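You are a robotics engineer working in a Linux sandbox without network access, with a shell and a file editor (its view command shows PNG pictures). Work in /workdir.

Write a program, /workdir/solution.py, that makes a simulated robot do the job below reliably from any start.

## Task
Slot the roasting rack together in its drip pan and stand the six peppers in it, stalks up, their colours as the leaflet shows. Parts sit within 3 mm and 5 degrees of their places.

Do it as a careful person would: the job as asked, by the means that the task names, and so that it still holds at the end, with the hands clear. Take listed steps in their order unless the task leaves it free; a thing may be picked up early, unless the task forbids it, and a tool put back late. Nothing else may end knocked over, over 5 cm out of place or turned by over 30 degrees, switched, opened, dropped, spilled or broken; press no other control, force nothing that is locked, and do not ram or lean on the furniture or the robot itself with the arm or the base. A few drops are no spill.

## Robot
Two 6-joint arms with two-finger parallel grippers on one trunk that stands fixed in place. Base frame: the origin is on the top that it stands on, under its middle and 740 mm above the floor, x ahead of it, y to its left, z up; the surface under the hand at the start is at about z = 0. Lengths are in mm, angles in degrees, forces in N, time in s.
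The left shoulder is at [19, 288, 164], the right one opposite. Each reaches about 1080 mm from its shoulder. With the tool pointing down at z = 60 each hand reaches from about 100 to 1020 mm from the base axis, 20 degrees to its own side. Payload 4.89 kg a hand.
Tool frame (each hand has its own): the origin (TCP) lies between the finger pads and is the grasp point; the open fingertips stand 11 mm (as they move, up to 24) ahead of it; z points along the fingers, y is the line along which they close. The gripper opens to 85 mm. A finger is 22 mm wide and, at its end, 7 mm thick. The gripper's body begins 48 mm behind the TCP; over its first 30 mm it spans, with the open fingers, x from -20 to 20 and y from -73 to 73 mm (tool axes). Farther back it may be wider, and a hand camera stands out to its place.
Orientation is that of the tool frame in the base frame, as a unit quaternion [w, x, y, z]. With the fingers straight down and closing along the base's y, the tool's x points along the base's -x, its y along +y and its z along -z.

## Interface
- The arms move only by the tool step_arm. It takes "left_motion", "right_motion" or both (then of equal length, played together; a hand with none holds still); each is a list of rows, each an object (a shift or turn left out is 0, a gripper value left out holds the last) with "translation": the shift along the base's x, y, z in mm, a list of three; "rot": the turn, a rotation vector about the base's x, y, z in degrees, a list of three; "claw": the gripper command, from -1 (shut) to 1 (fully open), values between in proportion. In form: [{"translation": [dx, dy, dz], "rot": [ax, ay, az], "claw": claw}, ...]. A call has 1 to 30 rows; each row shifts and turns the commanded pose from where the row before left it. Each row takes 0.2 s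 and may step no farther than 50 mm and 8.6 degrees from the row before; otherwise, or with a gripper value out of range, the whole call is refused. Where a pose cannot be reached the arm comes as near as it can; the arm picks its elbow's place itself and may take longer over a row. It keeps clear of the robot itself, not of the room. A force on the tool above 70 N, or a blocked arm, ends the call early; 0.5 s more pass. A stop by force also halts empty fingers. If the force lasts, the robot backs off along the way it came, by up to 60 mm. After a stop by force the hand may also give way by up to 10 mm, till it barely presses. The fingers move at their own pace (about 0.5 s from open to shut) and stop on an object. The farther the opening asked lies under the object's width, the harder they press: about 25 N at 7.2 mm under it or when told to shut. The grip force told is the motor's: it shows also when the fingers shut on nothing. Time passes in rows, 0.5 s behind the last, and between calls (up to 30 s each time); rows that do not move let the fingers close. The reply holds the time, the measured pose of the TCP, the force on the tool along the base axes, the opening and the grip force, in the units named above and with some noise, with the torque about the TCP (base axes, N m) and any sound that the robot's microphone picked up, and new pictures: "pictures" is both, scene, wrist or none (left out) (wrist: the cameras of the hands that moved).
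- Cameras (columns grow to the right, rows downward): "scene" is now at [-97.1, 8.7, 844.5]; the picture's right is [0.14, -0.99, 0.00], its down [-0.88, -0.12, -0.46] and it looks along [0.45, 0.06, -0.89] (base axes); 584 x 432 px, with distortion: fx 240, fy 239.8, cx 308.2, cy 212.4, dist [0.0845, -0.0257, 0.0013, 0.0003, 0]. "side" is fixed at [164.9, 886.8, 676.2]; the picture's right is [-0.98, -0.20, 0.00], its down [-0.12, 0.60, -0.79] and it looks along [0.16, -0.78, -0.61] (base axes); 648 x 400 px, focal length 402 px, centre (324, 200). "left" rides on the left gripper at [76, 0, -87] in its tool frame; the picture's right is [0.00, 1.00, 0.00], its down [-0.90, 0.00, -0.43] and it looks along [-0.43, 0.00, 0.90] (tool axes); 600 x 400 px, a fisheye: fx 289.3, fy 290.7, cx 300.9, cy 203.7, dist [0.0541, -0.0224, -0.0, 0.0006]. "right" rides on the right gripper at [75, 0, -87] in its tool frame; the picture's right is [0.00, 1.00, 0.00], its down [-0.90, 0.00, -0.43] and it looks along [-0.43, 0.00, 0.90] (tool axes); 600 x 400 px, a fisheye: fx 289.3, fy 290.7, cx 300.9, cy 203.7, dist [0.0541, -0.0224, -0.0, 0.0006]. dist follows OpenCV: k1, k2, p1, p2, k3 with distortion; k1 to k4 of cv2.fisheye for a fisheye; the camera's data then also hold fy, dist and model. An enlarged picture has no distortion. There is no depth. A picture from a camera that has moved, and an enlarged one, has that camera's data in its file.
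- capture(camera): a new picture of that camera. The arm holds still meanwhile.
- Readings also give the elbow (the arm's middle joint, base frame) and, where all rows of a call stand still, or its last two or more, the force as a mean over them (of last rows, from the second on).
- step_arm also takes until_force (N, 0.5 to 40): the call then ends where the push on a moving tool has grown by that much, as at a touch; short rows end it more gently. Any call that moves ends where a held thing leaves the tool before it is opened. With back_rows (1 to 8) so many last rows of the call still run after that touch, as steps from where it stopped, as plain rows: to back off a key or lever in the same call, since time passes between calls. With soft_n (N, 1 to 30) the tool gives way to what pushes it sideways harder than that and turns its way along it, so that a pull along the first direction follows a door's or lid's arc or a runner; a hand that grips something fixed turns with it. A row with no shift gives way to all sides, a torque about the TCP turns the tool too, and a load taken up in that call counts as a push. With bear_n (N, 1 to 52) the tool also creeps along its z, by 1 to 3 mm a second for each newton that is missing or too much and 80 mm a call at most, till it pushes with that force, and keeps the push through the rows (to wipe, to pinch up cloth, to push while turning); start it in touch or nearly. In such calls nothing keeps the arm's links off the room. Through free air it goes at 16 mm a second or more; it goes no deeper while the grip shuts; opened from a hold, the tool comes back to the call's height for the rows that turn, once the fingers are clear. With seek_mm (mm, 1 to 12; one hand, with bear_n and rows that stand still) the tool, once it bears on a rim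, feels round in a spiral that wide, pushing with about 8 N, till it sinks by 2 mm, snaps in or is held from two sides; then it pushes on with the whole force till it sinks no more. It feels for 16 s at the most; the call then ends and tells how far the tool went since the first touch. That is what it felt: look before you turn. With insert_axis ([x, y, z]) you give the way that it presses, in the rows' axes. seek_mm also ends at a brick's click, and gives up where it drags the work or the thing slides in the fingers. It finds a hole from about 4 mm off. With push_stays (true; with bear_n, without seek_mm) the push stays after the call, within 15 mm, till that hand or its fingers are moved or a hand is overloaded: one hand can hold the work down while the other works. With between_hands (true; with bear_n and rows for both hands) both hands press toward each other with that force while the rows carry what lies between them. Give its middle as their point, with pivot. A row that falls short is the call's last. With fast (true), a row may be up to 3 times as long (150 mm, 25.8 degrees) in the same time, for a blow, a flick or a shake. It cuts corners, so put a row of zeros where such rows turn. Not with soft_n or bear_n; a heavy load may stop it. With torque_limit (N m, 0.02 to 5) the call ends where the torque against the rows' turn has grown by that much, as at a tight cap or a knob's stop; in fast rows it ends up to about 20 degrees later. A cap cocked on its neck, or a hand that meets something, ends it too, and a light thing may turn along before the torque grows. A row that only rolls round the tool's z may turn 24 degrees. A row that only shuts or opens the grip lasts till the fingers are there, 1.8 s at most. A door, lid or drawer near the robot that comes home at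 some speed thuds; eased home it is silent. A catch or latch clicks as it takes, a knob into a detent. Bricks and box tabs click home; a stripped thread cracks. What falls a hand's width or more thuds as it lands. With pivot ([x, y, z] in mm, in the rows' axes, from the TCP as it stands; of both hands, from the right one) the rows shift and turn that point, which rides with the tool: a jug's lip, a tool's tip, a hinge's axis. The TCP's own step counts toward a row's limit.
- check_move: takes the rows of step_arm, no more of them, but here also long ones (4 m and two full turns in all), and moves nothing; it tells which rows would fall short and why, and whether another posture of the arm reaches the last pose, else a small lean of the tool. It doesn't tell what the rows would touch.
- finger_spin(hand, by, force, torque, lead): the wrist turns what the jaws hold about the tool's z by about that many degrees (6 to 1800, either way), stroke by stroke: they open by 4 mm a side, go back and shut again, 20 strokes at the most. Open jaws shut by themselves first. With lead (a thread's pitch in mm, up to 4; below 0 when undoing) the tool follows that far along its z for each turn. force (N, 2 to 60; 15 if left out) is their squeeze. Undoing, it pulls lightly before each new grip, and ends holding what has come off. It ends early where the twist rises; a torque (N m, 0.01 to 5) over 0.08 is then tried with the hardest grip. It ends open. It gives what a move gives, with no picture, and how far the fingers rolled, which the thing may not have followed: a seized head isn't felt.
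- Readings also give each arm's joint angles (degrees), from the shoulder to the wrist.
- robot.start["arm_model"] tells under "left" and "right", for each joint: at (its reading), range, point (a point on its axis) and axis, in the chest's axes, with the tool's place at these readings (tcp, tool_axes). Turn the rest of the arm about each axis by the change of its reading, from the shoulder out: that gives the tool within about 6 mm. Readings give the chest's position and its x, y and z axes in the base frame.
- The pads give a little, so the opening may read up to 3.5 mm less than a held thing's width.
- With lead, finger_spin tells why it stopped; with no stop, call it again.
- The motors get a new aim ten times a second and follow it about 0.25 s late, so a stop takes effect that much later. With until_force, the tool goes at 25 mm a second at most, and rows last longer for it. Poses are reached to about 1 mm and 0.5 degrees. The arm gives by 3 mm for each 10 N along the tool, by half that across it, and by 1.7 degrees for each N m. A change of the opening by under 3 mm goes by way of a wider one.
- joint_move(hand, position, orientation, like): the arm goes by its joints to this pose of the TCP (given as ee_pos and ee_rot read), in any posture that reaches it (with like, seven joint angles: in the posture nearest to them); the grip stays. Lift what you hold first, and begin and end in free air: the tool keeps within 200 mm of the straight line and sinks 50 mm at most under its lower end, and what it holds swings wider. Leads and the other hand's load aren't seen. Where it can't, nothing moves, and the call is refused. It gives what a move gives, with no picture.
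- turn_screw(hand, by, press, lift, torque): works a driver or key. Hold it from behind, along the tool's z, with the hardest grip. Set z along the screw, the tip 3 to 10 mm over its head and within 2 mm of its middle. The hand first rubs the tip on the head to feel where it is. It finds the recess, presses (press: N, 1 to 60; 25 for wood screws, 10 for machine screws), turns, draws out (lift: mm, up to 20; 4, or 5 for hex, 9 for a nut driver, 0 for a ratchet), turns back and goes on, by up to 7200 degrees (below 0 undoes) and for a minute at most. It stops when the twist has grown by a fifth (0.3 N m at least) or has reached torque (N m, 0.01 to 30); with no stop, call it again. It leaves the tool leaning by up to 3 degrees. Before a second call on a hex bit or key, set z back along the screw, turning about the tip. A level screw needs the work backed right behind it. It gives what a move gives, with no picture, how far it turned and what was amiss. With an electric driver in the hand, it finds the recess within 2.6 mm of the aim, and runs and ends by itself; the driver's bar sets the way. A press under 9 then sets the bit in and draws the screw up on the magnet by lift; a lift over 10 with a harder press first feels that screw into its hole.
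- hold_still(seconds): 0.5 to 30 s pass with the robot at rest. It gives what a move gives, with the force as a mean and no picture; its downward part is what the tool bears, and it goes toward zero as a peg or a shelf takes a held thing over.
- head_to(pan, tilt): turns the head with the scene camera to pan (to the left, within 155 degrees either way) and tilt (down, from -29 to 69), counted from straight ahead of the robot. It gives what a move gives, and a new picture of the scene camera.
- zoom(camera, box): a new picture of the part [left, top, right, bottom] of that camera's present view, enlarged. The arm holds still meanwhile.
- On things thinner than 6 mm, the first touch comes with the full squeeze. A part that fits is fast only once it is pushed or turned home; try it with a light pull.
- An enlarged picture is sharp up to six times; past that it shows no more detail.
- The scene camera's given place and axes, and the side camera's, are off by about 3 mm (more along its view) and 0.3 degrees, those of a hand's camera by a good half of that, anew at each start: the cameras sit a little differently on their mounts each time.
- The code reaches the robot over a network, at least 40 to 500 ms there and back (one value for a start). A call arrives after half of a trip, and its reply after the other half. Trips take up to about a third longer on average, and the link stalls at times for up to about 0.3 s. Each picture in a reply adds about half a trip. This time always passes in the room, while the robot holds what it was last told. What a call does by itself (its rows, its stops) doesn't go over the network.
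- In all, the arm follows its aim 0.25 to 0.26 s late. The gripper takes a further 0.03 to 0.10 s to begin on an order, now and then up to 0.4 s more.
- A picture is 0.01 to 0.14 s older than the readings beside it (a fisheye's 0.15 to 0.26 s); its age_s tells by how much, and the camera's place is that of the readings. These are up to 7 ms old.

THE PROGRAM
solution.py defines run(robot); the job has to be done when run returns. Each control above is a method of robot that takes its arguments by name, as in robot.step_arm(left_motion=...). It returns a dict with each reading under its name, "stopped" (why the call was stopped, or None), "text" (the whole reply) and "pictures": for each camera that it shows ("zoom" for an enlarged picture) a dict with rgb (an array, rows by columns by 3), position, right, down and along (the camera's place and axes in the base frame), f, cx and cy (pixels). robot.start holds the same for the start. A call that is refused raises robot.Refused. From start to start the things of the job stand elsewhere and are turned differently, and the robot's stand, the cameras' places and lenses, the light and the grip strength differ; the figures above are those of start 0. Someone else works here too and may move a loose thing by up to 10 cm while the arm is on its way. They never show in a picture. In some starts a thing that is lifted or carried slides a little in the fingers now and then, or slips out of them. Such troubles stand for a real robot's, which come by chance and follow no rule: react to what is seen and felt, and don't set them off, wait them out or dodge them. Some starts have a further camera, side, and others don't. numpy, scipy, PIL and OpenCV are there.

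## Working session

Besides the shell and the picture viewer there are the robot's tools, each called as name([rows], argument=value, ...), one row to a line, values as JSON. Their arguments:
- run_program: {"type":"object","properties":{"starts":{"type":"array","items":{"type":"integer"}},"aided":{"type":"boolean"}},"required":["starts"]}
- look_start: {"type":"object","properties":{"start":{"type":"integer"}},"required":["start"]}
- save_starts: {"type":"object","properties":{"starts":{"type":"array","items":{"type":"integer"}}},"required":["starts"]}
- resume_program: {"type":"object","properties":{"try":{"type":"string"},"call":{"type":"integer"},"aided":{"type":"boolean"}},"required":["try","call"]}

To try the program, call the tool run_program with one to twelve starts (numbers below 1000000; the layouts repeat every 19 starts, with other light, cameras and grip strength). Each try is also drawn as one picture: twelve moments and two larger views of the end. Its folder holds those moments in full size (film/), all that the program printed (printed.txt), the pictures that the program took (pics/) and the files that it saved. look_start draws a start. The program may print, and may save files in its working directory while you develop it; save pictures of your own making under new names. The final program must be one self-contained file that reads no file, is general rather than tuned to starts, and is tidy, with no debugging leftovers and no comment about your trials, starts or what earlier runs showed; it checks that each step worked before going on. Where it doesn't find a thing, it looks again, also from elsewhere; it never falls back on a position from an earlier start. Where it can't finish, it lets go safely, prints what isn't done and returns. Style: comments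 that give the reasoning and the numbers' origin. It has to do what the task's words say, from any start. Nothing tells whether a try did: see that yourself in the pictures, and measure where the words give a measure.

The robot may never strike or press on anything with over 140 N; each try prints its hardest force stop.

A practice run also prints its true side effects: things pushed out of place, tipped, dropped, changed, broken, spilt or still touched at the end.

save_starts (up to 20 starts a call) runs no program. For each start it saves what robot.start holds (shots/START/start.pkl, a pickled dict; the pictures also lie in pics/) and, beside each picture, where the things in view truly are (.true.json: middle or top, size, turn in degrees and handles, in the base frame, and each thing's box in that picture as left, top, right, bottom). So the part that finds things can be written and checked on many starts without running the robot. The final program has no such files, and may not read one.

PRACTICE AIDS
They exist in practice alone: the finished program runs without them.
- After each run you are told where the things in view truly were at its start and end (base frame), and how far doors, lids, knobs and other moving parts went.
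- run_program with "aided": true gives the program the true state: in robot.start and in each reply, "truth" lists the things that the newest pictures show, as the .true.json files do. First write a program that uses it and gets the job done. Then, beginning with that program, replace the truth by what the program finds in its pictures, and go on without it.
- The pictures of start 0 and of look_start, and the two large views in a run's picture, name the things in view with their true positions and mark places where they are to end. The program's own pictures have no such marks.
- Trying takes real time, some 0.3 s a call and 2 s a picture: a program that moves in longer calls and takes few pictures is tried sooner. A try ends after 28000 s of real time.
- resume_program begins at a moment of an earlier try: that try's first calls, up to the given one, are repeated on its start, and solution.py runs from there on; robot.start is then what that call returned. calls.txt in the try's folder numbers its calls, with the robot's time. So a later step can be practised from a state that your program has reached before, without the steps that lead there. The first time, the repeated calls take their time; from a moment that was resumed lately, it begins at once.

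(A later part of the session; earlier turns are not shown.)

```bash
cd /workdir && cat src/50_vision.py src/55_search.py
```

```text
# --------------------------------------------------------------------------------------------
# Seeing: a thing's pose is found by laying the edges of its shape on the edges in pictures.
# --------------------------------------------------------------------------------------------

GAMMA = 1.5


def sample(image, places):
    """The image's values between its pixels; the places may have any leading shape."""
    flat = places.reshape(-1, 2).astype(np.float32)
    padded = np.pad(flat, ((0, -len(flat) % 512), (0, 0))).reshape(-1, 512, 2)
    values = cv2.remap(image, padded, None, cv2.INTER_LINEAR, borderMode=cv2.BORDER_REPLICATE)
    return values.reshape(-1, image.shape[2])[:len(flat)].reshape(*places.shape[:-1], -1)


class Picture:
    def __init__(self, data, robot_balls, mount):
        """robot_balls: the robot as it then stood; mount: the correction of the camera's pose."""
        # A lens blurs light, not pixel values: edges are found in light, or dark things look small.
        self.light = cv2.GaussianBlur((data["rgb"].astype(np.float32) / 255) ** GAMMA, (0, 0), 0.6)
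        self.rgb = 255 * self.light ** (1 / GAMMA)
        self.stated = frame(data["position"], data["along"], data["right"])
        self.correct(mount)
        self.focal = np.array([data["f"], data.get("fy", data["f"])])
        self.centre = np.array([data["cx"], data["cy"]]) - 0.5
        # The lens, as a table from a ray's angle off the axis to its distance from the centre.
        self.angles = np.radians(np.arange(0, 72, 0.25))
        if data.get("model") == "fisheye":
            ideal, terms = self.angles, data["dist"]
            self.centre -= 0.2
        else:
            ideal, terms = np.tan(self.angles), data.get("dist", [0, 0])[:2]
        self.radii = ideal * (1 + sum(k * ideal ** (2 * n + 2) for n, k in enumerate(terms)))
        last = self.radii.argmax() + 1
        self.angles, self.radii = self.angles[:last], self.radii[:last]
        # The ball that stands for the camera itself hides nothing.
        apart_from_eye = np.linalg.norm(robot_balls[:, :3] - self.eye, axis=1) > robot_balls[:, 3] + 3
        self.robot_balls = robot_balls[apart_from_eye]

    def correct(self, mount):
        """slack is the spread of the pose: as stated for the cameras, or a fifth once measured."""
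        self.pose = self.stated if mount is None else self.stated @ mount
        self.slack = np.repeat([2.0, 0.3] if mount is None else [0.4, 0.07], 3)

    @property
    def eye(self):
        return self.pose[:3, 3]

    def project(self, points):
        local = (points - self.eye) @ self.pose[:3, :3]
        off_axis = np.hypot(local[..., 0], local[..., 1]) + 1e-9
        radius = np.interp(np.arctan2(off_axis, local[..., 2]), self.angles, self.radii, right=9.0)
        return self.centre + local[..., :2] * (radius / off_axis)[..., None] * self.focal

    def rays(self, pixels):
        flat = (pixels - self.centre) / self.focal
        angle = np.interp(np.linalg.norm(flat, axis=-1), self.radii, self.angles)[..., None]
        return np.concatenate([unit(flat) * np.sin(angle), np.cos(angle)], -1) @ self.pose[:3, :3].T

    def on_plane(self, pixels, height):
        """Where the rays through the pixels meet a level plane."""
        rays = self.rays(pixels)
        return self.eye + rays * ((height - self.eye[2]) / np.minimum(rays[..., 2], -1e-3))[..., None]

    def shows(self, points, boxes):
        """Which points lie in the picture, hidden neither by the robot nor by the boxes."""
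        pixels = self.project(points)
        size = np.array(self.rgb.shape[1::-1])
        seen = np.all((pixels > 4) & (pixels < size - 5), 1)
        seen &= unit(points - self.eye) @ self.pose[:3, 2] > np.cos(np.radians(56))
        seen[seen] = ~behind_balls(self.eye, points[seen], self.robot_balls)
        seen[seen] = ~hidden(self.eye, points[seen], [(pose, half - 0.5) for pose, half in boxes])
        return seen


def behind_balls(eye, points, balls):
    centres, reach = balls[:, :3] - eye, np.linalg.norm(points - eye, axis=1)[:, None]
    along = unit(points - eye) @ centres.T
    nearest = np.clip(along, 0, reach)
    return ((centres ** 2).sum(1) - 2 * nearest * along + nearest ** 2 < (balls[:, 3] + 0.5) ** 2).any(1)


def visible_contour(picture, part, pose, boxes):
    """The contour of a thing and of what sits in it, as far as the picture shows it."""
    members = [(part, pose)] + [(rider, pose @ rider.seat) for rider in part.riders]
    points, direction, out, tinted, tints = map(np.concatenate, zip(*[
        (*found, np.tile(member.tint, (len(found[0]), 1)))
        for member, at in members for found in [contour(member.kind, at, picture.eye)]]))
    seen = picture.shows(points, boxes)
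    seen &= np.linalg.norm(np.cross(unit(points - picture.eye), direction), axis=1) > 0.3
    for member, at in members:
        for own in member.boxes(at):  # a thing's own boxes hide only what does not lie on them
            seen[seen] = ~hidden(picture.eye, points[seen], [own]) | (box_distance(points[seen], [own]) < 2.5)
    return points[seen], direction[seen], out[seen], tinted[seen], tints[seen]


def find_edges(picture, part, pose, boxes, reach):
    """Looks for edges across the thing's contour, up to reach mm to either side.

    For each contour point: how far a small motion of the thing (a shift and a turn about its
    middle, along the base's axes) takes it across its edge, the distances to the six best edges
    there, and how well each of them fits (0 to 1). Distances are in mm at the point."""
    points, direction, out, tinted, tints = visible_contour(picture, part, pose, boxes)
    if not len(points):
        return np.zeros((0, 6)), np.zeros((0, 6)), np.zeros((0, 6)), np.zeros(0), tinted
    across = unit(np.cross(points - picture.eye, direction))
    across *= np.where((across * out).sum(1) < 0, -1, 1)[:, None]
    pixels = picture.project(points)
    tangent = picture.project(points + direction) - pixels
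    normal = unit(tangent) @ [[0, 1], [-1, 0]]
    scale = ((picture.project(points + across) - pixels) * normal).sum(1)  # pixels for 1 mm
    normal, scale = normal * np.sign(scale)[:, None], np.abs(scale)
    steps = np.arange(-int(reach * np.median(scale)) - 5, int(reach * np.median(scale)) + 6)
    places = (pixels[:, None, None] + steps[:, None, None] * normal[:, None, None]
              + np.array([-1.2, 0.0, 1.2])[:, None] * tangent[:, None, None])
    light = sample(picture.light, places).mean(2)
    level = (ndimage.maximum_filter1d(light, 9, 1) + ndimage.minimum_filter1d(light, 9, 1)) / 2 + 0.003
    slope = np.gradient(light, axis=1) * 255 / GAMMA * level ** (1 / GAMMA - 1)  # in pixel values
    strength = np.linalg.norm(slope, axis=2)
    fall = np.maximum(-(slope * tints[:, None]).sum(2), 0.0)
    strength = np.where(tinted[:, None], 0.3 * strength + fall, strength)
    low, middle, high = strength[:, :-2], strength[:, 1:-1], strength[:, 2:]
    # Grain and shading change by up to some 4 levels a pixel; an edge also stands out from them.
    sharp = np.maximum(middle - ndimage.uniform_filter1d(ndimage.minimum_filter1d(middle, 7), 3), 0)
    weight = sharp ** 2 / (sharp ** 2 + 4.0 ** 2) * (middle >= low) * (middle > high)
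    weight *= np.where(tinted[:, None], 0.35 + 0.65 * fall[:, 1:-1] / (fall[:, 1:-1] + 2.0), 0.7)
    place = steps[1:-1] + 0.5 * (high - low) / np.maximum(2 * middle - low - high, 1e-3)
    best = np.argsort(-weight, 1)[:, :6]
    lever = np.radians(np.cross(points - part.middle(pose), across))
    return (np.hstack([across, lever]), np.take_along_axis(place, best, 1) / scale[:, None],
            np.take_along_axis(weight, best, 1), 1 / scale, tinted)


def nudged(part, pose, motion):
    """The pose after a shift and a turn about the thing's middle."""
    return shift(*motion[:3]) @ about(part.middle(pose), turn(*motion[3:])) @ pose


def freedom(axes, shifts, turns, lever=(0.0, 0.0, 0.0)):
    """Columns of motions that a thing may have made: one spread along or about each of the axes.

    lever leads from the point that it turns about to its middle."""
    columns = np.kron(np.eye(2), axes[:3, :3]) * np.concatenate([shifts, turns])
    columns[:3] += np.radians(np.cross(columns[3:].T, lever)).T
    return columns[:, np.abs(columns).sum(0) > 0]


def best_match(levers, places, weights, width, random):
    """The motion, in spreads, that lays most contour points on edges: a search that narrows."""
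    cell = width / 2
    grid = np.arange(-np.abs(places[weights > 0]).max(initial=1) - 4 * width, 0, cell)
    grid = np.arange(-len(grid), len(grid) + 1) * cell
    stiffness = levers.T @ levers / len(levers)
    size, rows = levers.shape[1], np.arange(len(levers)) * len(grid)
    crowd = random.normal(size=(2000, size)) * random.uniform(0, 1, (2000, 1)) ** 0.5
    for blur in width * np.array([2.5, 1.8, 1.3, 1.0, 1.0]):
        table = (weights[..., None] * np.exp(-0.5 * ((grid - places[..., None]) / blur) ** 2)).max(1)
        # Where edges lie thick, meeting one says little.
        table -= ndimage.uniform_filter1d(table, 2 * int(5 * blur / cell) + 1)
        cells = np.clip((crowd @ levers.T - grid[0]) / cell + 0.5, 0, len(grid) - 1).astype(int)
        score = table.ravel()[cells + rows].sum(1) - 0.5 * (crowd ** 2).sum(1)
        elite = crowd[np.argsort(-score)[:60]]
        spread = np.linalg.cholesky(np.linalg.inv(stiffness / blur ** 2 + 4 * np.eye(size)))
        steps = random.normal(size=(900, size)) * random.uniform(0.1, 1, (900, 1)) @ spread.T
        crowd = np.vstack([elite, np.repeat(elite, 15, 0) + steps])
    return elite[0]


def camera_effect(picture, middle):
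    """How a thing seems to move when the camera shifts along and turns about its own axes."""
    axes = picture.pose[:3, :3]
    swing = np.radians(np.cross(axes.T, middle - picture.eye)).T
    return -np.block([[axes, swing], [0 * axes, axes]])


class Fit:
    """A thing's pose as it fits the pictures best, starting from a guess.

    support: the share of its contour that lies on edges; count: how many points that is;
    spread: the covariance that is left in its shift and turn."""

    def __init__(self, part, guess, free, pictures, boxes):
        random = np.random.default_rng(0)
        self.pose, self.support, self.count, self.spread = guess, 0.0, 0.0, free @ free.T
        radius = max(np.linalg.norm(half) for _, half in part.boxes(guess))
        reach = min(2.5 * (np.abs(free[:3]).max() + np.radians(np.abs(free[3:]).max()) * radius / 2), 35)
        # The unknowns, in spreads: the thing's motions, then each picture's own error.
        own = free.shape[1]
        total = np.zeros(own + 6 * len(pictures))
        for stage in range(4):
            found = [find_edges(p, part, self.pose, boxes, reach if stage < 2 else 2.5) for p in pictures]
            levers, places, weights, pixel, tinted = map(np.concatenate, zip(*found))
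            if len(levers) < 12:
                return
            width = np.hypot(0.35, 0.6 * pixel)  # the shapes are good to about a third of a mm
            moves = np.hstack([levers @ free, linalg.block_diag(*[
                edges[0] @ camera_effect(p, part.middle(self.pose)) * p.slack
                for p, edges in zip(pictures, found)])])
            places = places + (moves[:, :own] @ total[:own])[:, None]  # counted from the guess
            before = total[:own].copy()
            if stage < 2:
                pick = slice(None, None, 1 + len(levers) // 400)
                total[:own] = best_match(moves[pick, :own], places[pick], weights[pick],
                                         max(np.median(width), reach / 30), random)
                total[own:] = 0.0
            for widen in (2.0, 1.5, 1.0, 1.0, 1.0):
                match = weights * np.exp(-0.5 * ((places - (moves @ total)[:, None]) / (widen * width[:, None])) ** 2)
                place, match = places[np.arange(len(places)), match.argmax(1)], match.max(1)
                trust = match / width ** 2 / 4  # neighbours share their errors: four count as one
                normal = moves.T * trust @ moves + np.eye(len(total))
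                total = np.linalg.solve(normal, moves.T @ (trust * place))
            self.pose = nudged(part, self.pose, free @ (total[:own] - before))
        self.count = match.sum()
        # Edges without a tint to go by weigh 0.7 at best, and are met by chance more often.
        self.support = np.average(match / np.where(tinted, 1.0, 0.7), weights=np.where(tinted, 1.0, 0.4))
        self.errors = total[own:].reshape(-1, 6)
        self.spread = free @ np.linalg.inv(normal)[:own, :own] @ free.T
        self.information = levers.T * trust @ levers
        self.pull = levers.T @ (trust * (place - moves[:, :own] @ total[:own]))

    def align(self, pictures):
        """Takes the errors that the fit found out of its pictures, for measuring against the thing."""
        for picture, error in zip(pictures, self.errors * [p.slack for p in pictures]):
            picture.pose = picture.pose @ shift(*error[:3]) @ turn(*error[3:])
            picture.slack = picture.slack / 2

    def doubt(self):
        """The largest spread of a shift and that of a turn."""
        return np.sqrt([np.linalg.eigvalsh(self.spread[k:k + 3, k:k + 3])[-1] + 1e-9 for k in (0, 3)])


def calibrate(pan, views, boxes):
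    """Corrects the hand cameras' poses, and the pan's, so that all views of the pan agree.

    views: each camera's pictures. Returns the corrections and the fewest views that any rests on."""
    # The pan may lie anywhere on the table; a hand camera sits off by some 2 mm and 0.2 degrees.
    spreads = np.array([30.0, 30.0, 10.0] + [2.0, 2.0, 2.0, 0.2, 0.2, 0.2] * len(views))
    total, mounts = np.zeros(len(spreads)), [np.eye(4) for _ in views]
    for slack in (4.0, 1.5, 1.0):
        normal, pull, used = np.diag(spreads ** -2), -total / spreads ** 2, [0] * len(views)
        for k, pictures in enumerate(views):
            for picture in pictures:
                picture.correct(mounts[k])
                fit = Fit(pan, pan.pose, freedom(pan.pose, [slack] * 3, [0.4, 0.4, slack / 3]), [picture], boxes)
                if fit.support < 0.5:
                    continue
                seen = np.concatenate([pan.middle(fit.pose) - pan.middle(), difference(pan.pose, fit.pose)[1]])
                effect = np.zeros((6, len(spreads)))
                effect[[0, 1, 5], [0, 1, 2]] = 1
                effect[:, 3 + 6 * k:9 + 6 * k] = camera_effect(picture, pan.middle())
                normal += effect.T @ fit.information @ effect
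                pull += effect.T @ (fit.information @ seen + fit.pull)
                used[k] += 1
        step = np.linalg.solve(normal, pull)
        total += step
        pan.move_to(moved(pan.pose, [step[0], step[1], 0.0], step[2] * UP))
        mounts = [shift(*error[:3]) @ turn(*error[3:]) for error in total[3:].reshape(-1, 6)]
    return mounts, min(used)


def tint_map(picture, tint, height, boxes):
    """The picture in one tint, with NaN wherever the level plane at this height is hidden."""
    size = picture.rgb.shape[1::-1]
    coarse = np.stack(np.meshgrid(*(np.arange(2, n, 4) for n in size)), -1)
    open_view = picture.shows(picture.on_plane(coarse.reshape(-1, 2), height), boxes)
    mask = cv2.resize(open_view.reshape(coarse.shape[:2]).astype(np.uint8), size, interpolation=cv2.INTER_NEAREST)
    return np.where(mask, picture.rgb @ np.float32(tint), np.float32(np.nan))


def search(part, rest, pictures, boxes, area, count):
    """Rough poses in which the thing, lying as in rest, would explain edges in the pictures.

    Each trial lays one point of its outline on one edge pixel, which fixes place and heading;
    the rest of the outline then votes. area is a box that the thing's middle has to be in."""
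    random = np.random.default_rng(0)
    points, _, out, tinted = contour(part.kind, rest, part.middle(rest) + 3000 * UP)
    points = points - part.middle(rest) * [1, 1, 0]
    choice = random.permutation(np.flatnonzero(tinted & (np.abs(out[:, 2]) < 0.9)))[:72]
    # Places in the plane are complex numbers here, so that a turn is a product.
    outline, heights = points[choice, :2] @ [1, 1j], points[choice, 2]
    out = unit(out[choice, :2]) @ [1, 1j]
    maps = [tint_map(picture, part.tint, heights.min(), boxes) for picture in pictures]

    def votes(places, turns, some):
        total = np.zeros(len(places))
        for picture, image in zip(pictures, maps):
            sides = places[:, None, None] + turns[:, None, None] * (outline[some] + out[some] * [[-2.0], [3.5]])
            sides = np.stack([sides.real, sides.imag, np.broadcast_to(heights[some], sides.shape)], -1)
            values = sample(image[..., None], np.clip(picture.project(sides), 0, 2000))[..., 0]
            contrast = np.nan_to_num(values[:, 0] - values[:, 1])
            total += (contrast / np.hypot(contrast, 15.0)).mean(1)
        return total * (box_distance(np.stack([places.real, places.imag, 0 * total], 1), [area]) <= 0)

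    places, turns = [], []
    for picture, image in zip(pictures, maps):
        slope = np.stack(np.gradient(ndimage.gaussian_filter(image, 1.2))[::-1], -1)
        steep = np.nan_to_num(np.linalg.norm(slope, axis=2))
        rows, columns = np.nonzero((steep > 2.5) & (steep > 0.8 * ndimage.maximum_filter(steep, 3)))
        pixels = np.stack([columns, rows], 1)
        pixels = pixels[box_distance(picture.on_plane(pixels, heights.mean()) * [1, 1, 0], [area]) < np.abs(outline).max()]
        if not len(pixels):
            continue
        pixels = pixels[random.integers(len(pixels), size=24000 // len(pictures))]
        which = random.integers(len(outline), size=len(pixels))
        along = unit(slope[pixels[:, 1], pixels[:, 0]]) @ [[0, 1], [-1, 0]]
        here, there = (picture.on_plane(p, heights[which])[:, :2] @ [1, 1j] for p in (pixels, pixels + along))
        turns.append(np.exp(1j * np.angle(-1j * (there - here) / out[which])))
        places.append(here - turns[-1] * outline[which])
    if not places:
        return []
    places, turns = np.concatenate(places), np.concatenate(turns)
    best = np.argsort(-votes(places, turns, slice(18)))[:500]
    places, turns = places[best], turns[best]
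    score = votes(places, turns, slice(None))
    # The better ones climb: small random steps are kept where they win votes.
    for step in np.geomspace(6.0, 1.2, 14):
        best = np.argsort(-score)[:max(120, len(score) * 2 // 3)]
        places, turns, score = places[best], turns[best], score[best]
        noise = random.normal(size=(3, len(best))) * step * (random.uniform(size=(3, len(best))) < 0.5)
        new = places + turns * (noise[0] + 1j * noise[1]), turns * np.exp(1j * noise[2] / np.abs(outline).max())
        gain = np.maximum(votes(*new, slice(None)) - score, 0)
        places, turns, score = np.where(gain, new[0], places), np.where(gain, new[1], turns), score + gain
    found = []
    while len(found) < count and score.max() > 0.15:
        k = score.argmax()
        found.append(shift(places[k].real, places[k].imag) @ turn(z=np.angle(turns[k], deg=True))
                     @ shift(*-part.middle(rest)[:2]) @ rest)
        same_way = np.abs(np.angle((turns / turns[k]) ** (1 if part.colour else 2))) < 0.8
        score[(np.abs(places - places[k]) < 25) & same_way] = 0
    return found


def colour_of(rgb):
    """The name of a pepper's colour, by hue; wood lies between red and yellow."""
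    hue, saturation, _ = cv2.cvtColor(np.float32(rgb).reshape(1, 1, 3), cv2.COLOR_RGB2HSV).ravel()
    if saturation < 0.3:
        return None
    if hue < 17 or hue > 335:
        return "red"
    if 36 < hue < 62 and saturation > 0.6:
        return "yellow"
    return "green" if 68 < hue < 170 else None


def has_its_colour(part, pose, pictures, boxes):
    points = apply(pose, [(0, 0, z) for z in range(30, 70, 5)]) + 8 * UP
    if lean(pose) < 45:  # of a standing pepper only the shoulders show
        points = apply(pose, [(13 * np.cos(a), 13 * np.sin(a), 73) for a in RING[::6]])
    names = [colour_of(rgb) for picture in pictures
             for rgb in sample(picture.rgb, picture.project(points))[picture.shows(points, boxes)]]
    return names.count(part.colour) > 0.4 * len(names)


def read_colours(picture, leaflet):
    """The colours in the leaflet's view from above, in the order of HOLES, or None.

    That view fills the sheet's lower right corner; it is straightened out at a pixel a mm."""
    x, y = np.meshgrid(np.arange(55.0, 205.0), np.arange(115.0, 5.0, -1))
    points = apply(leaflet.pose @ SHEET_OF_LEAFLET, np.stack([x, y, 0 * x], -1))
    panel = sample(picture.rgb, picture.project(points))
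    panel *= 200 / np.percentile(panel.reshape(-1, 3), 92, axis=0)  # the paper is white
    coloured = ndimage.binary_opening(panel.max(2) - panel.min(2) > 0.3 * panel.max(2) + 8, iterations=2)
    labels, count = ndimage.label(coloured)
    dots = [(x[dot].mean(), y[dot].mean(), colour_of(np.median(panel[dot], 0)))
            for dot in (labels == k + 1 for k in range(count))
            if 60 < dot.sum() < 500 and np.ptp(x[dot]) < 26 and np.ptp(y[dot]) < 26]
    if len(dots) != 6:
        return None
    dots.sort(key=lambda dot: -dot[1])
    colours = [dot[2] for row in (dots[:3], dots[3:]) for dot in sorted(row, key=lambda dot: dot[0])]
    return colours if all(colours.count(name) == 2 for name in COLOURS) else None
```

```bash
cd /workdir && cat src/60_plan.py
```

```text
# --------------------------------------------------------------------------------------------
# Planning: which hand takes a part where, and how it gets to its seat
# --------------------------------------------------------------------------------------------

APPROACH = 50.0  # the straight way in to a grasp, and out again
LIFT = 45.0  # takes a part out of its holder (14 mm), or a pepper's tip out of its hole
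HALF_FINGER = 11.0


class Grasp(NamedTuple):
    cost: float
    pose: np.ndarray  # of the tool, in the part's frame
    opening: float  # on the way in and out
    by_touch: bool = False  # whether the fingertips have to go right down to what it lies on


def tipped(tilt, width):
    """From the fingertips' foremost corner to the tool, leaning in the plane of the pads."""
    return (shift(z=-HALF_FINGER * abs(np.sin(np.radians(tilt)))) @ turn(y=tilt)
            @ shift(z=-fingertip(width)))


@functools.cache
def standard_grasps(kind):
    """The ways to hold a part that do not depend on how it lies, the best first.

    Steel is pinched by its faces: best deep, square and near the middle, where its weight has no
    lever. A pepper is taken at its widest, from the stalk's side, with the pads 7 mm past its axis."""
    if kind == "pepper":
        return [Grasp(abs(slant - 45) / 3 + flip / 40,
                      shift(z=64) @ turn(y=slant) @ DOWN @ turn(z=flip) @ shift(z=-16), 39.0)
                for slant in (45, 60, 75, 83) for flip in (0, 180)]
    offsets, tips, tilts = {
        "end": ((0, 17, 34, 52), (36.0,), (0, 20, 40)),
        "rail": ((0, 15, 30, 45, 60, 75, 88, 98), (5.0, 14.5), (0, 15, 30, 40, 50, 60)),
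        "plate": ((0,), (PLATE_THICKNESS + 2,), (0, 15, 30))}[kind]
    sides = [np.eye(4)] + [shift(z=SOLIDS[kind][0][2][1]) @ turn(y=180)] * (kind != "plate")
    own, grasps = Part(kind).boxes(np.eye(4)), []
    for x, tip, tilt, flip, side in itertools.product(
            {sign * x for x in offsets for sign in (1, -1)}, tips,
            {sign * tilt for tilt in tilts for sign in (1, -1)}, (0, 180), sides):
        pose = side @ shift(x, 0, tip) @ DOWN @ turn(z=flip) @ tipped(tilt, SHEET)
        lever = abs(apply(pose, [0, 0, 14])[0])
        balls = carried(pose, gripper_balls(24))
        if lever < 103 and (box_distance(balls[:, :3], own) - balls[:, 3]).min() > 1:
            grasps.append(Grasp(0.6 * lever + 0.4 * abs(tilt) + 0.8 * (tip - tips[0]), pose, 24.0))
    return sorted(grasps, key=lambda grasp: grasp.cost)


def clamps(part, boxes):
    """The ways to take a sheet that lies flat or leans low: across its width, from above."""
    if part.kind not in ("end", "rail") or abs(part.pose[2, 1]) < 0.6:
        return
    along = part.pose[:3, 0]
    across = unit(np.cross(UP, along))
    offsets = (33,) if part.kind == "end" else (0, 20, 40, 55, 68, 78, 98)
    for x in {sign * x for x in offsets for sign in (1, -1)}:
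        corners = apply(part.pose, [(x, y, z) for y in (-2, 2) for z in SOLIDS[part.kind][0][2]])
        width, centre, lowest = np.ptp(corners @ across), corners.mean(0), corners[corners[:, 2].argmin()]
        low_boxes = [(pose, half) for pose, half in boxes if pose[2, 3] < lowest[2] + 3]
        support = ground(corners.mean(0, keepdims=True) * 0.1 + lowest * 0.9, low_boxes)[0]
        edge = support if lowest[2] < support + 3 else lowest[2]
        opening = min(width + 14, FULL_OPENING)
        fingers = centre + np.outer([-1, 1, -1, 1], across) * np.repeat([width, opening + 14], 2)[:, None] / 2
        centre[2] = max(ground(fingers, low_boxes).max() + 1.5, edge - 6)
        if centre[2] > edge + 2.5:  # the pads would pass over its edge
            continue
        for tilt, flip in itertools.product((0, 15, -15, 30, -30, 45, -45), (0, 180)):
            tool = frame(centre, np.cross(across, along), along) @ turn(z=flip) @ tipped(tilt, width)
            yield Grasp(20 + 0.4 * abs(x) + abs(tilt), inverse(part.pose) @ tool, opening, centre[2] > edge - 5)


class Pick(NamedTuple):
    cost: float
    hand: Hand
    pose: np.ndarray  # of the part, as one of its look-alikes
    grasp: Grasp


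class Planner:
    """Plans for one part and one seat, with the other things where they now are."""

    def __init__(self, hands, part, seat, boxes, entry=None):
        self.hands, self.part, self.seat, self.boxes = hands, part, seat, boxes
        self.hover = (ENTRY[part.kind] if entry is None else entry) + HOVER
        self.known = {}

    def placing(self, hand, grip, opening):
        """The seat's look-alike that suits this grip best, after its cost; or None."""
        key = hand.side, grip.tobytes()
            options = []
            for seat in self.part.alike(self.seat):
                place = seat @ grip
                room = hand.reaches([place, raised(place, self.hover)], self.boxes, opening)
                if room > 0:
                    room = min(room, hand.reaches([place, backed(place, APPROACH)], self.boxes, opening))
                if room > 0:
                    joints = solve_joints(hand.side, place)
                    near_limit = np.maximum(12 - np.minimum(joints - JOINT_LOW, JOINT_HIGH - joints), 0).sum()
                    options.append((3 * max(7 - room, 0) + near_limit + np.abs(joints - hand.joints).sum() / 40, seat))
            self.known[key] = min(options, key=lambda option: option[0], default=None)

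    def picks(self, pose):
        """The ways to pick the part up from this pose, roughly the best first."""
        part, options = self.part, []
        for same in part.alike(pose) if part.colour else [pose]:
            for grasp in standard_grasps(part.kind) + list(clamps(part, self.boxes)):
                tool = same @ grasp.pose
                if tool[2, 2] < -0.3:
                    options.append((grasp.cost + 40 * abs(tool[2, 1]), same, grasp, tool))
        for cost, same, grasp, tool in sorted(options, key=lambda option: option[0]):
            for hand in self.hands:
                room = hand.reaches([tool], self.boxes, grasp.opening)
                if room > 0:
                    room = hand.reaches([backed(tool, APPROACH), tool, raised(tool, LIFT)], self.boxes, grasp.opening)
                if room > 0:
                    yield Pick(cost + 3 * max(2.5 - room, 0), hand, same, grasp)

    def direct(self, pose):
        """The best pick after which the same hand can seat the part, or None."""
        best = None
        for pick in self.picks(pose):
            if best and pick.cost > best.cost - 8:
                break
            placing = self.placing(pick.hand, pick.grasp.pose, pick.grasp.opening)
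            if placing and (not best or pick.cost + placing[0] < best.cost):
                best = pick._replace(cost=pick.cost + placing[0])
        return best

    def for_hand_over(self, pose):
        """The best pick after which the other hand can take the part over, or None."""
        if self.part.kind not in ("end", "rail"):
            return None
        picks = list(itertools.islice(self.picks(pose), 40))
        for and_back in (False, True):
            for pick in picks:
                if self.hand_over(pick.hand, pick.grasp.pose, and_back):
                    return pick._replace(cost=pick.cost + 200)
        return None

    def takeovers(self, giver, grip, and_back):
        """The grasps that leave room for the giver's and lead to the seat; if need be, by way of
        handing the part back."""
        for grasp in standard_grasps(self.part.kind):
            pairs = [(grip, grasp.pose), (backed(grip, APPROACH), grasp.pose), (grip, backed(grasp.pose, APPROACH))]
            if grip[:3, 2] @ grasp.pose[:3, 2] < -0.6 or min(hands_clearance(*pair) for pair in pairs) < 4:
                continue
            if self.placing(giver.other, grasp.pose, grasp.opening):
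                yield grasp
            elif and_back and grasp.cost > 25 and next(self.takeovers(giver.other, grasp.pose, False), None):
                yield grasp

    def can_meet(self, giver, grip, grasp, pose):
        give, take = pose @ grip, pose @ grasp.pose
        joints = solve_joints(giver.side, give), solve_joints(giver.other.side, take)
        if joints[0] is None or joints[1] is None:
            return False
        return (giver.other.reaches([take, backed(take, APPROACH)], self.boxes, 40, other=joints[0]) > 3
                and giver.reaches([give, backed(give, APPROACH)], self.boxes, 45, other=joints[1]) > 3
                and giver.reaches([give], self.boxes, 45, carried(inverse(grip), self.part.balls)) > 3)

    def hand_over(self, giver, grip, and_back):
        """A pose of the part at which the other hand can take it, and that hand's grasp; or None.

        The hands meet low and near to where the part is, each coming down from its own side."""
        points = [np.array(p, float) for p in itertools.product((220, 300, 380), range(-200, 401, 100), (140, 200))]
        points.sort(key=lambda p: np.linalg.norm(p - self.part.middle() * [1, 1, 0]))
        swings = sorted(itertools.product((0, 25, -25), (0, 25, -25), range(-90, 91, 30)), key=np.linalg.norm)
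        for grasp in itertools.islice(self.takeovers(giver, grip, and_back), 0, 16, 2):
            wrists = backed(grip, 150)[:3, 3], backed(grasp.pose, 150)[:3, 3]
            between = inverse(frame(self.part.middle(np.eye(4)), -grip[:3, 2] - grasp.pose[:3, 2],
                                    (wrists[1] - wrists[0]) * MIRROR[giver.side][1]))
            for point, (x, y, z) in itertools.product(points, swings):
                pose = shift(*point) @ turn(z=z + 90) @ turn(x, y) @ between
                roomy = (pose @ grip)[2, 2] < 0.1 > (pose @ grasp.pose)[2, 2]
                if roomy and self.can_meet(giver, grip, grasp, pose):
                    balls = carried(pose, self.part.balls)[:, :3]
                    if min(box_distance(balls, self.boxes).min(), balls[:, 2].min()) > 40:
                        return pose, grasp
        return None
```

```bash
cd /workdir && cat dev/vis.py dev/truth.py dev/t_plan.py dev/show.py dev/mont.py; cat dev/aid2.py
```

```text
import pickle,glob,time,sys,json
sys.path.insert(0,'/workdir/dev')
from mont import mont
for f in sorted(glob.glob('/workdir/src/[0-9]*.py')): exec(compile(open(f).read(),f,'exec'))
np.set_printoptions(precision=2,suppress=True,linewidth=200)
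exec(open('/workdir/dev/truth.py').read())
def load(r): return pickle.load(open(glob.glob(f'/workdir/runs/{r}*/log.pkl')[0],'rb'))
def picture(l,mount=None):
    B=[np.zeros((0,4))]
    if l['hand']!='scene': B.append(carried(l['pose'],gripper_balls(round(min(85,l['opening'])))))
    for k,q in l.get('joints',{}).items(): B.append(arm_balls(k,q,skeleton(k,q)[0][0],85))
    if 'holder' in l: B.append(arm_balls(*l['holder']))
    return Picture(l['pic'],np.vstack(B),mount)
def draw(pic,items,boxes=(),scale=1.0,gamma=0.8,crop=False):
    im=np.clip(255*(pic.rgb/255)**gamma,0,255).astype(np.uint8); im=cv2.resize(im,None,fx=scale,fy=scale,interpolation=cv2.INTER_CUBIC); A=[]
    for part,pose,col in items:
        p,d,o,t,_=visible_contour(pic,part,pose,boxes); uv=(pic.project(p)+.5)*scale-.5; A.append(uv)
        for (u,v),tt in zip(uv,t): cv2.circle(im,(int(u*16),int(v*16)),14,col if tt else (255,0,255),-1,cv2.LINE_AA,4)
    if crop and sum(map(len,A)):
        A=np.vstack(A); a=np.maximum(A.min(0)-25,0).astype(int); b=(A.max(0)+25).astype(int); im=im[a[1]:b[1],a[0]:b[0]]
    return im
RUNS=['013_start21','013_start41','014_start26','014_start28','014_start31','014_start36','014_start43']
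KINDS={'drip pan':'pan','rack end':'end','rack rail':'rail','holed plate':'plate','pepper board':'pepper board','rack board':'rack board'}
CENTRE=dict(end=41,rail=16,plate=14,pepper=47.5,pan=12.5)
def mk(kind,pose,colour=None):
    p=Part(kind,colour); p.pose=pose; return p
def true_part(t):
    n=t['name']; c=np.array(t['centre'],float)
    if n.endswith('pepper'): return mk('pepper',shift(*c)@turn(z=t['yaw'])@turn(y=t['tilt'])@shift(z=-47.5),n.split()[0])
    if 'leaflet' in n: return mk('leaflet',shift(*c[:2],0)@turn(z=t['yaw'])@shift(0,-96,0))
    if n not in KINDS: return None
    k=KINDS[n]; z=c[2]-CENTRE[k] if k in('end','rail','plate') else 0
    return mk(k,shift(c[0],c[1],z)@turn(z=t['yaw']))
def true_parts(l): return [p for p in map(true_part,l['truth']) if p]
exec(open('/workdir/dev/vis.py').read())
class FR:
    def __init__(s,k): s.start=pickle.load(open(f'/workdir/shots/{k}/start.pkl','rb'))
def world(k):
    T={(t['name'],tuple(t['centre'])):t for f in glob.glob(f'/workdir/shots/{k}/pics/*.true.json') for t in json.load(open(f))['things']}
    P=true_parts(dict(truth=T.values())); of=lambda k:[p for p in P if p.kind==k]
    if not of('pepper board'): P.append(mk('pepper board',max(of('end'),key=lambda p:p.pose[1,3]).pose@shift(0,-115,-10)@turn(z=-90)))
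    if not of('rack board'): P.append(mk('rack board',min(of('rail'),key=lambda p:p.pose[0,3]).pose@shift(0,100,-10)))
    r=FR(k); H=[Hand(r,s) for s in('left','right')]; H[0].other,H[1].other=H[1],H[0]
    for h in H: h.joints=PARKED
    return P,H
if __name__=='__main__' and sys.argv[0].endswith('t_plan.py'):
  for k in map(int,sys.argv[1:]):
    P,H=world(k); pan=[p for p in P if p.kind=='pan'][0]; o=[]; done=[]
    steps=[('end',None,shift(x,0,5)@turn(z=90)) for x in(-95,95)]+[('rail',None,shift(0,y,33)) for y in(54,-54)]+[('plate',None,shift(0,0,65))]
    C='green yellow red red yellow green'.split(); steps+=[('pepper',C[i],shift(*HOLES[i],68-PEPPER_SEAT)) for i in(1,4,0,2,3,5)]
    for kind,col,seat in steps:
        t=time.time(); opts=[]; seat=pan.pose@seat; cand=[p for p in P if p.kind==kind and p.colour==col and p not in done]
        PL={p:Planner(H,p,seat,[b for q in P if q is not p for b in q.boxes()]) for p in cand}
        opts=[(pk,p) for p in cand for pk in [PL[p].direct(p.pose)] if pk] or [(pk,p) for p in cand for pk in [PL[p].for_hand_over(p.pose)] if pk]
        if not opts: o.append('NONE'); p=cand[0]
        else:
            pk,p=min(opts,key=lambda a:a[0].cost); G=pk.grasp.pose
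            s='%s%d'%(pk.hand.side[0],pk.cost)+('(%d,%d)'%(apply(G,[0,0,14])[0],np.degrees(np.arcsin(G[0,2]))) if kind=='rail' else '')
            if pk.cost>=200:
                m=PL[p].hand_over(pk.hand,G,False); s+='>'+('%s@%s'%(int(apply(m[1].pose,[0,0,14])[0]),p.middle(m[0]).round()) if m else 'back')
            o.append(s+('[%.0fs]'%(time.time()-t) if time.time()-t>2 else ''))
        p.pose=seat; done.append(p)
    print(k,*o,flush=True)
import pickle,sys,glob
sys.path.insert(0,'dev')
from mont import mont
import cv2
# usage: show.py cols scale run:idx,idx ...
ims=[];lab=[]
for a in sys.argv[3:]:
    r,idx=a.split(':'); L=pickle.load(open(glob.glob(f'runs/{r}*/log.pkl')[0],'rb'))
    if idx=='': print([(i,l['tag']) for i,l in enumerate(L)]); continue
    for i in idx.split(','):
        sel=[int(i)] if i.isdigit() else [k for k,l in enumerate(L) if l['tag']==i]
        for k in sel: ims.append(L[k]['pic']['rgb']); lab.append(f"{r[-2:]}:{k} {L[k]['tag']}")
if ims: mont(ims,int(sys.argv[1]),'/tmp/m.png',lab,float(sys.argv[2]))
import cv2,numpy as np
def mont(ims,cols,out,labels=None,scale=1.0):
    ims=[cv2.resize(i,None,fx=scale,fy=scale,interpolation=cv2.INTER_AREA if scale<1 else cv2.INTER_CUBIC) if scale!=1 else i.copy() for i in ims]
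    h=max(i.shape[0] for i in ims);w=max(i.shape[1] for i in ims)
    rows=(len(ims)+cols-1)//cols
    M=np.zeros((rows*h,cols*w,3),np.uint8)
    for k,i in enumerate(ims):
        i=np.ascontiguousarray(i)
        if labels: cv2.putText(i,str(labels[k]),(4,14),0,0.5,(255,255,0),1)
        M[k//cols*h:k//cols*h+i.shape[0],k%cols*w:k%cols*w+i.shape[1]]=i
    cv2.imwrite(out,M[...,::-1])

import pickle,time
OUT=open('log.txt','w')
def print(*a): OUT.write(' '.join(map(str,a))+'\n'); OUT.flush()
def true_pose(t):
    n=t['name']; c=np.array(t['centre'],float)
    if 'pepper' in n and 'board' not in n: return shift(*c)@turn(z=t['yaw'])@turn(y=t['tilt'])@shift(z=-47.5)
    return shift(c[0],c[1],c[2]-14 if 'plate' in n else t['foot_top_z'][0])@turn(z=t['yaw'])
class Aid:
    def __init__(s,robot):
        s.robot=robot; s.hands={k:Hand(robot,k) for k in('left','right')}
        s.hands['left'].other=s.hands['right']; s.hands['right'].other=s.hands['left']
        s.parts=[]; s.fixed=[]; s.log=[]
        T={}
        for t in robot.start['truth']: T[t['name'],tuple(t['centre'])]=t
        kinds={'drip pan':'pan','rack end':'end','rack rail':'rail','holed plate':'plate','pepper board':'pepper board','rack board':'rack board'}
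        for t in T.values():
            n=t['name']
            if n in kinds: s.parts.append(Part(kinds[n],true_pose(t)))
            elif n.endswith('pepper'): s.parts.append(Part('pepper',true_pose(t),n.split()[0]))
            elif 'leaflet' in n:
                L=shift(*t['centre'][:2],0)@turn(z=t['yaw']+90)@shift(-96,0,0)
                s.fixed+=[box(L@turn(y=35),(0,150),(-212,212),(0,325)),box(L,(185,400),(-1500,1500),(0,1500))]
        if not s.of('rack board'):
            r=min(s.of('rail'),key=lambda p:p.pose[0,3]); s.parts.append(Part('rack board',r.pose@shift(0,100,-10)))
    def of(s,k): return [p for p in s.parts if p.kind==k]
    def boxes(s,*skip): return s.fixed+[b for p in s.parts if p not in skip for b in p.boxes()]
    def truth(s,tag,name):
        r=s.robot.capture(camera='scene')
        print(tag,[(t['centre'],t['yaw'],t['tilt']) for t in r['truth'] if (name in t['name'] or 'pan' in t['name']) and 'board' not in t['name'] and abs(t['centre'][1]-150)<200])
    def snap(s,h,tag,box=None,**kw):
        r=s.robot.capture(camera=h.side) if box is None else s.robot.zoom(camera=h.side,box=box)
        s.log.append(dict(tag=tag,hand=h.side,pic=r['pictures'][h.side if box is None else 'zoom'],pose=h.pose,opening=h.opening,truth=r.get('truth'),**kw)); return r
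    def grasps(s,part):
        if part.kind=='end':
            for f in(0,180): yield 0,turn(z=f)@shift(z=END_HEIGHT-12)@DOWN,24
        if part.kind=='plate':
            for f in(0,180): yield 0,turn(z=f)@shift(z=FIN_TOP+1.5)@DOWN,26
        if part.kind=='rail':
            for f in(0,180):
                for off in(0,15,30,45,60,75):
                    for tilt in(0,-20,20,-30,30,-40,40,-50,50,-60,60):
                        for o in {off,-off}:
                            yield abs(off)+abs(tilt)*.5,turn(z=f)@shift(o,0,14.5+24.4*np.cos(np.radians(tilt))+11*abs(np.sin(np.radians(tilt))))@shift(-12*np.tan(np.radians(-tilt))*0.6)@turn(y=tilt)@DOWN,24
        if part.kind=='pepper':
            z=part.pose[:3,2]; F=inverse(part.pose)@frame(part.pose[:3,3],z,UP)
            for tilt in(45,60,75):
                for f in(0,180):
                    yield abs(tilt-45)/3+f/40,F@shift(0,0,64)@turn(y=tilt)@DOWN@turn(z=f)@shift(z=-16),39
    def plan(s,part,targets,lift,hover):
        best=[]; B=s.boxes(part)
        for cost,G,op in sorted(s.grasps(part),key=lambda g:g[0]):
            if best and cost>min(b[0] for b in best)-10: break
            for h in s.hands.values():
                pick=part.pose@G; pre=pick@shift(z=-50)
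                load=part.balls(); load[:,:3]=apply(inverse(G),load[:,:3])
                kw=dict(opening=op,other=PARKED)
                c=h.reaches([pre,pick,raised(pick,lift)],B,0.0,**kw)
                if c<0: continue
                for T in targets:
                    place=T@G
                    c2=min(h.reaches([raised(place,hover),place],B,0.0,**kw),h.reaches([place,place@shift(z=-50)],B,0,**kw))
                    if c2<0: continue
                    dq=np.abs(solve_joints(h.side,pick)-solve_joints(h.side,place)).sum()
                    best.append((cost+dq/30+max(0,6-c2)*3,h,G,op,T,load,c,c2))
        return min(best,key=lambda b:b[0]) if best else None
    def watch(s,tag,r,held=None):
        for t in r['truth']:
            n=t['name']; k={'drip pan':'pan','rack end':'end','rack rail':'rail','holed plate':'plate','pepper board':'pepper board','rack board':'rack board'}.get(n) or ('pepper' if n.endswith('pepper') else None)
            if not k: continue
            c=np.array(t['centre']); mid=dict(pan=12.5,end=41,rail=16,plate=14,pepper=47.5).get(k,11)
            c_of=lambda p: apply(p.pose,[0,0,mid])
            cand=[p for p in s.of(k) if k!='pepper' or p.colour==n.split()[0]]
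            others=[np.array(u['centre']) for u in r['truth'] if u['name']==n and u is not t]
            cand=[p for p in cand if not any(np.linalg.norm(c_of(p)-o)<5 for o in others)] or cand
            p=min(cand,key=lambda p:np.linalg.norm(c_of(p)-c)); d=c-c_of(p); dt=t['tilt']-lean(p.pose)
            if (np.linalg.norm(d)>(1.6 if p is held else 2.6) or abs(dt)>2) and getattr(p,'told',None)!=(tuple(c),t['tilt']):
                print('  !!',tag,n,'held' if p is held else '','off by',d.round(),'now',c,t['yaw'],t['tilt'],'t=%.0f'%s.hands['left'].reply['time_s'])
                if p is not held: p.pose=true_pose(t); p.told=(tuple(c),t['tilt'])

    def view(s,h,target,az,el,dist,B=None,extra=lambda d:0):
        B=B or s.boxes(); cand=[]
        for A in range(0,360,20):
            for E in (el,el-15,el+15):
                for D in (dist,dist+80):
                    if E>90: continue
                    d=-np.array([np.cos(np.radians(E))*np.cos(np.radians(A)),np.cos(np.radians(E))*np.sin(np.radians(A)),np.sin(np.radians(E))])
                    for r in (0,180,90,-90):
                        T=frame(np.array(target)-d*D,d,[-np.sin(np.radians(A)),np.cos(np.radians(A)),0])@turn(z=r)@turn(x=-12)@inverse(CAMERA_IN_TOOL)
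                        q=solve_joints(h.side,T)
                        if q is not None: cand.append(((0 if az is None else min(abs((A-z+180)%360-180) for z in az))+abs(E-el)+(D-dist)/4+np.abs(q-h.joints).sum()/15+(r%180!=0)*15,q))
        cand.sort(key=lambda c:c[0]); Q=np.array([c[1] for c in cand])
        for i in range(0,len(Q),30):
            c=h.clearance(Q[i:i+30],B,25.0,opening=85)
            for q in Q[i:i+30][c>3]:
                try: h.travel(q,B,85)
                except Setback as e: print('   view',e); continue
                h.rest(2); return True
        print('no view',target,az,el); return False
    def zoomat(s,h,tag,target,mm,**kw):
        C=h.pose@CAMERA_IN_TOOL; d=apply(inverse(C),target); th=np.arctan2(np.hypot(*d[:2]),d[2]); uv=np.array([300.9,203.7])+289.3*th*(1+.054*th*th)*unit(d[:2])
        z=min(140,289*mm/2/np.linalg.norm(d)); return s.snap(h,tag,[int(uv[0]-z),int(uv[1]-z),int(uv[0]+z),int(uv[1]+z)],**kw)
    def scene(s,tag,box=None):
        r=s.robot.capture(camera='scene') if box is None else s.robot.zoom(camera='scene',box=box)
        s.log.append(dict(tag=tag,hand='scene',pic=r['pictures']['scene' if box is None else 'zoom'],truth=r.get('truth'),joints={k:h.joints for k,h in s.hands.items()})); return r
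    def park(s,h,*skip):
        if np.abs(h.joints-PARKED).max()>3: h.travel(PARKED,s.boxes(*skip),85)
    def move(s,part,targets_of,lift,hover,name):
        pan=s.of('pan')[0]
        for attempt in range(3):
            s.watch('before',s.scene(name+' before')); targets=targets_of(pan.pose); old=part.pose
            t0=time.process_time(); pl=s.plan(part,targets,lift,hover)
            if pl is None: print('NO PLAN',name); return
            cost,h,G,op,T,load,c,c2=pl; T=inverse(pan.pose)@T
            print('==',name,h.side,'cost %.0f clear %.1f %.1f'%(cost,c,c2),'G',G[:3,3].round(),G[:3,2].round(2),'plan s %.1f'%(time.process_time()-t0),'t=%.0f'%h.reply['time_s'])
            s.park(h.other)
            pick=part.pose@G; pre=pick@shift(z=-50)
            h.travel(solve_joints(h.side,pre),s.boxes(),op); s.watch('pre',s.snap(h,name+' pre'))
            if part.pose is old: break
        h.go_exactly(pick); h.set_opening(26 if part.kind=='pepper' else 0); w=h.opening; G=inverse(part.pose)@h.pose; print('   grip t=%.1f w=%.1f'%(h.reply['time_s'],w))
        try:
            h.go(raised(pick,lift),10); h.load=load; part.pose=h.pose@inverse(G); s.watch('lifted',s.snap(h,name+' lifted'),part); print('   lifted t=%.1f w=%.1f'%(h.reply['time_s'],h.opening))
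            h.travel(solve_joints(h.side,raised(pan.pose@T@G,hover)),s.boxes(part))
            part.pose=h.pose@inverse(G); r=s.snap(h,name+' hover',part=part.pose); s.watch('hover',r,part); place=pan.pose@T@G
            if part.kind!='pepper' or name=='red':
                hd=heading(part.pose); mid=apply(part.pose,[0,0,dict(end=50,pepper=40).get(part.kind,10)])
                if s.view(h.other,mid,None if part.kind=='pepper' else [hd+90,hd-90],40,280):
                    s.watch('observer',s.zoomat(h.other,name+' observer',mid,290 if part.kind!='pepper' else 160,part=part.pose,holder=(h.side,h.joints,h.pose,h.opening)),part); s.snap(h.other,name+' observer raw',part=part.pose,holder=(h.side,h.joints,h.pose,h.opening))
            top=dict(end=20,rail=32,plate=22,pepper=12)[part.kind]
            h.go_exactly(raised(place,top+2.5),6); h.rest(5); f1=h.force
            r=h.play(line(h.aim,raised(h.aim,-(top+(2.5 if part.kind=='pepper' else 0))),1.0,5),until_force=2.5); a=difference(place,h.pose)[0].round(1)
            if r and 'left the tool' in r: raise Setback(r)
        except Setback as e:
            print('  !! LOST',e,'at',h.pose[:3,3].round(),'t=%.1f'%h.reply['time_s'],h.reply['text'][-200:]); s.robot.hold_still(seconds=1); h.load=np.zeros((0,4)); h.go(raised(h.pose,30)); s.park(h,part); s.park(h.other,part); s.watch('lost',s.scene(name+' lost'))
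            mid=apply(part.pose,[0,0,15]); h=s.hands['left' if mid[1]>100 else 'right']
            for az,el in((None,85),([0],55),([90,-90],55)):
                if s.view(h,mid,az,el,260): s.watch('lost',s.snap(h,name+' lost')); s.zoomat(h,name+' lost zoom',mid,300)
            return
        h.rest(4); print('   t=%.1f width %.1f->%.1f stop'%(h.reply['time_s'],w,h.opening),bool(r),a,(h.force-f1).round(1),h.reply[h.side+'_wrist_torque'])
        h.set_opening(h.opening+5); h.set_opening(op); h.load=np.zeros((0,4)); part.pose=pan.pose@T@shift(z=-3*(part.kind=='pepper'))
        h.go(h.pose@shift(z=-50),12); s.watch('after',s.snap(h,name+' left'))
        if part.kind!='pepper': s.watch('after',s.snap(h.other,name+' left other',holder=(h.side,h.joints,h.pose,h.opening)))
def run(robot):
    a=Aid(robot); pan=a.of('pan')[0]; P=pan.pose; L,R=a.hands['left'],a.hands['right']
    try:
        for h in a.hands.values(): h.travel(PARKED,a.boxes())
        a.scene('survey'); a.snap(L,'parked'); a.snap(R,'parked')
        pic=a.log[0]['pic']
        for tag,p,z in(('leaflet',apply(a.fixed[0][0],[-75,0,-20]),75),('pan',P[:3,3],70)):
            d=p-pic['position']; u=pic['cx']+pic['f']*(d@pic['right'])/(d@pic['along']); v=pic['cy']+pic['f']*(d@pic['down'])/(d@pic['along'])
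            a.scene(tag,[int(u-z),int(v-z*.75),int(u+z),int(v+z*.75)])
        for h,t in((L,[300,440,10]),(R,[320,-150,10])):
            for az,el,dist in((None,88,400),([0],55,330)):
                if a.view(h,t,az,el,dist): a.watch('survey',a.snap(h,'survey'))
            for az,el in(([0],60),([120],60),([-120],60)):
                if a.view(h,P[:3,3],az,el,260): a.snap(h,'calibrate')
            a.park(h)
        for e,sx in zip(sorted(a.of('end'),key=lambda p:-p.pose[1,3]),(-1,1)):
            a.move(e,lambda P:[P@shift(sx*95,0,5)@turn(z=f) for f in(90,-90)],35,40,'end')
        for e,sy in zip(sorted(a.of('rail'),key=lambda p:-p.pose[0,3]),(1,-1)):
            a.move(e,lambda P:[P@shift(0,sy*54,33)@turn(z=f) for f in(0,180)],50,45,'rail')
        a.move(a.of('plate')[0],lambda P:[P@shift(0,0,65)@turn(z=f) for f in(0,180)],50,35,'plate')
        free=sorted(a.of('pepper'),key=lambda p:p.pose[0,2])
        for (x,y),c in zip(HOLES,'green yellow red red yellow green'.split()):
            e=[p for p in free if p.colour==c][0]; free.remove(e)
            a.move(e,lambda P:[P@shift(x,y,68-PEPPER_SEAT+3)@turn(z=f) for f in range(0,360,20)],60,60,c)
        a.park(R)
        for az,el in((None,85),([0],45),([90],45)):
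            if a.view(L,apply(pan.pose,[0,0,70]),az,el,260): a.snap(L,'final')
        a.park(L)
        print('FINAL',[(t['name'][:8],t['centre'][2],t['tilt']) for t in a.scene('final')['truth'] if 'tilt' in t])
    except Setback as e: print('SETBACK',e)
    finally: pickle.dump(a.log,open('log.pkl','wb'))
```

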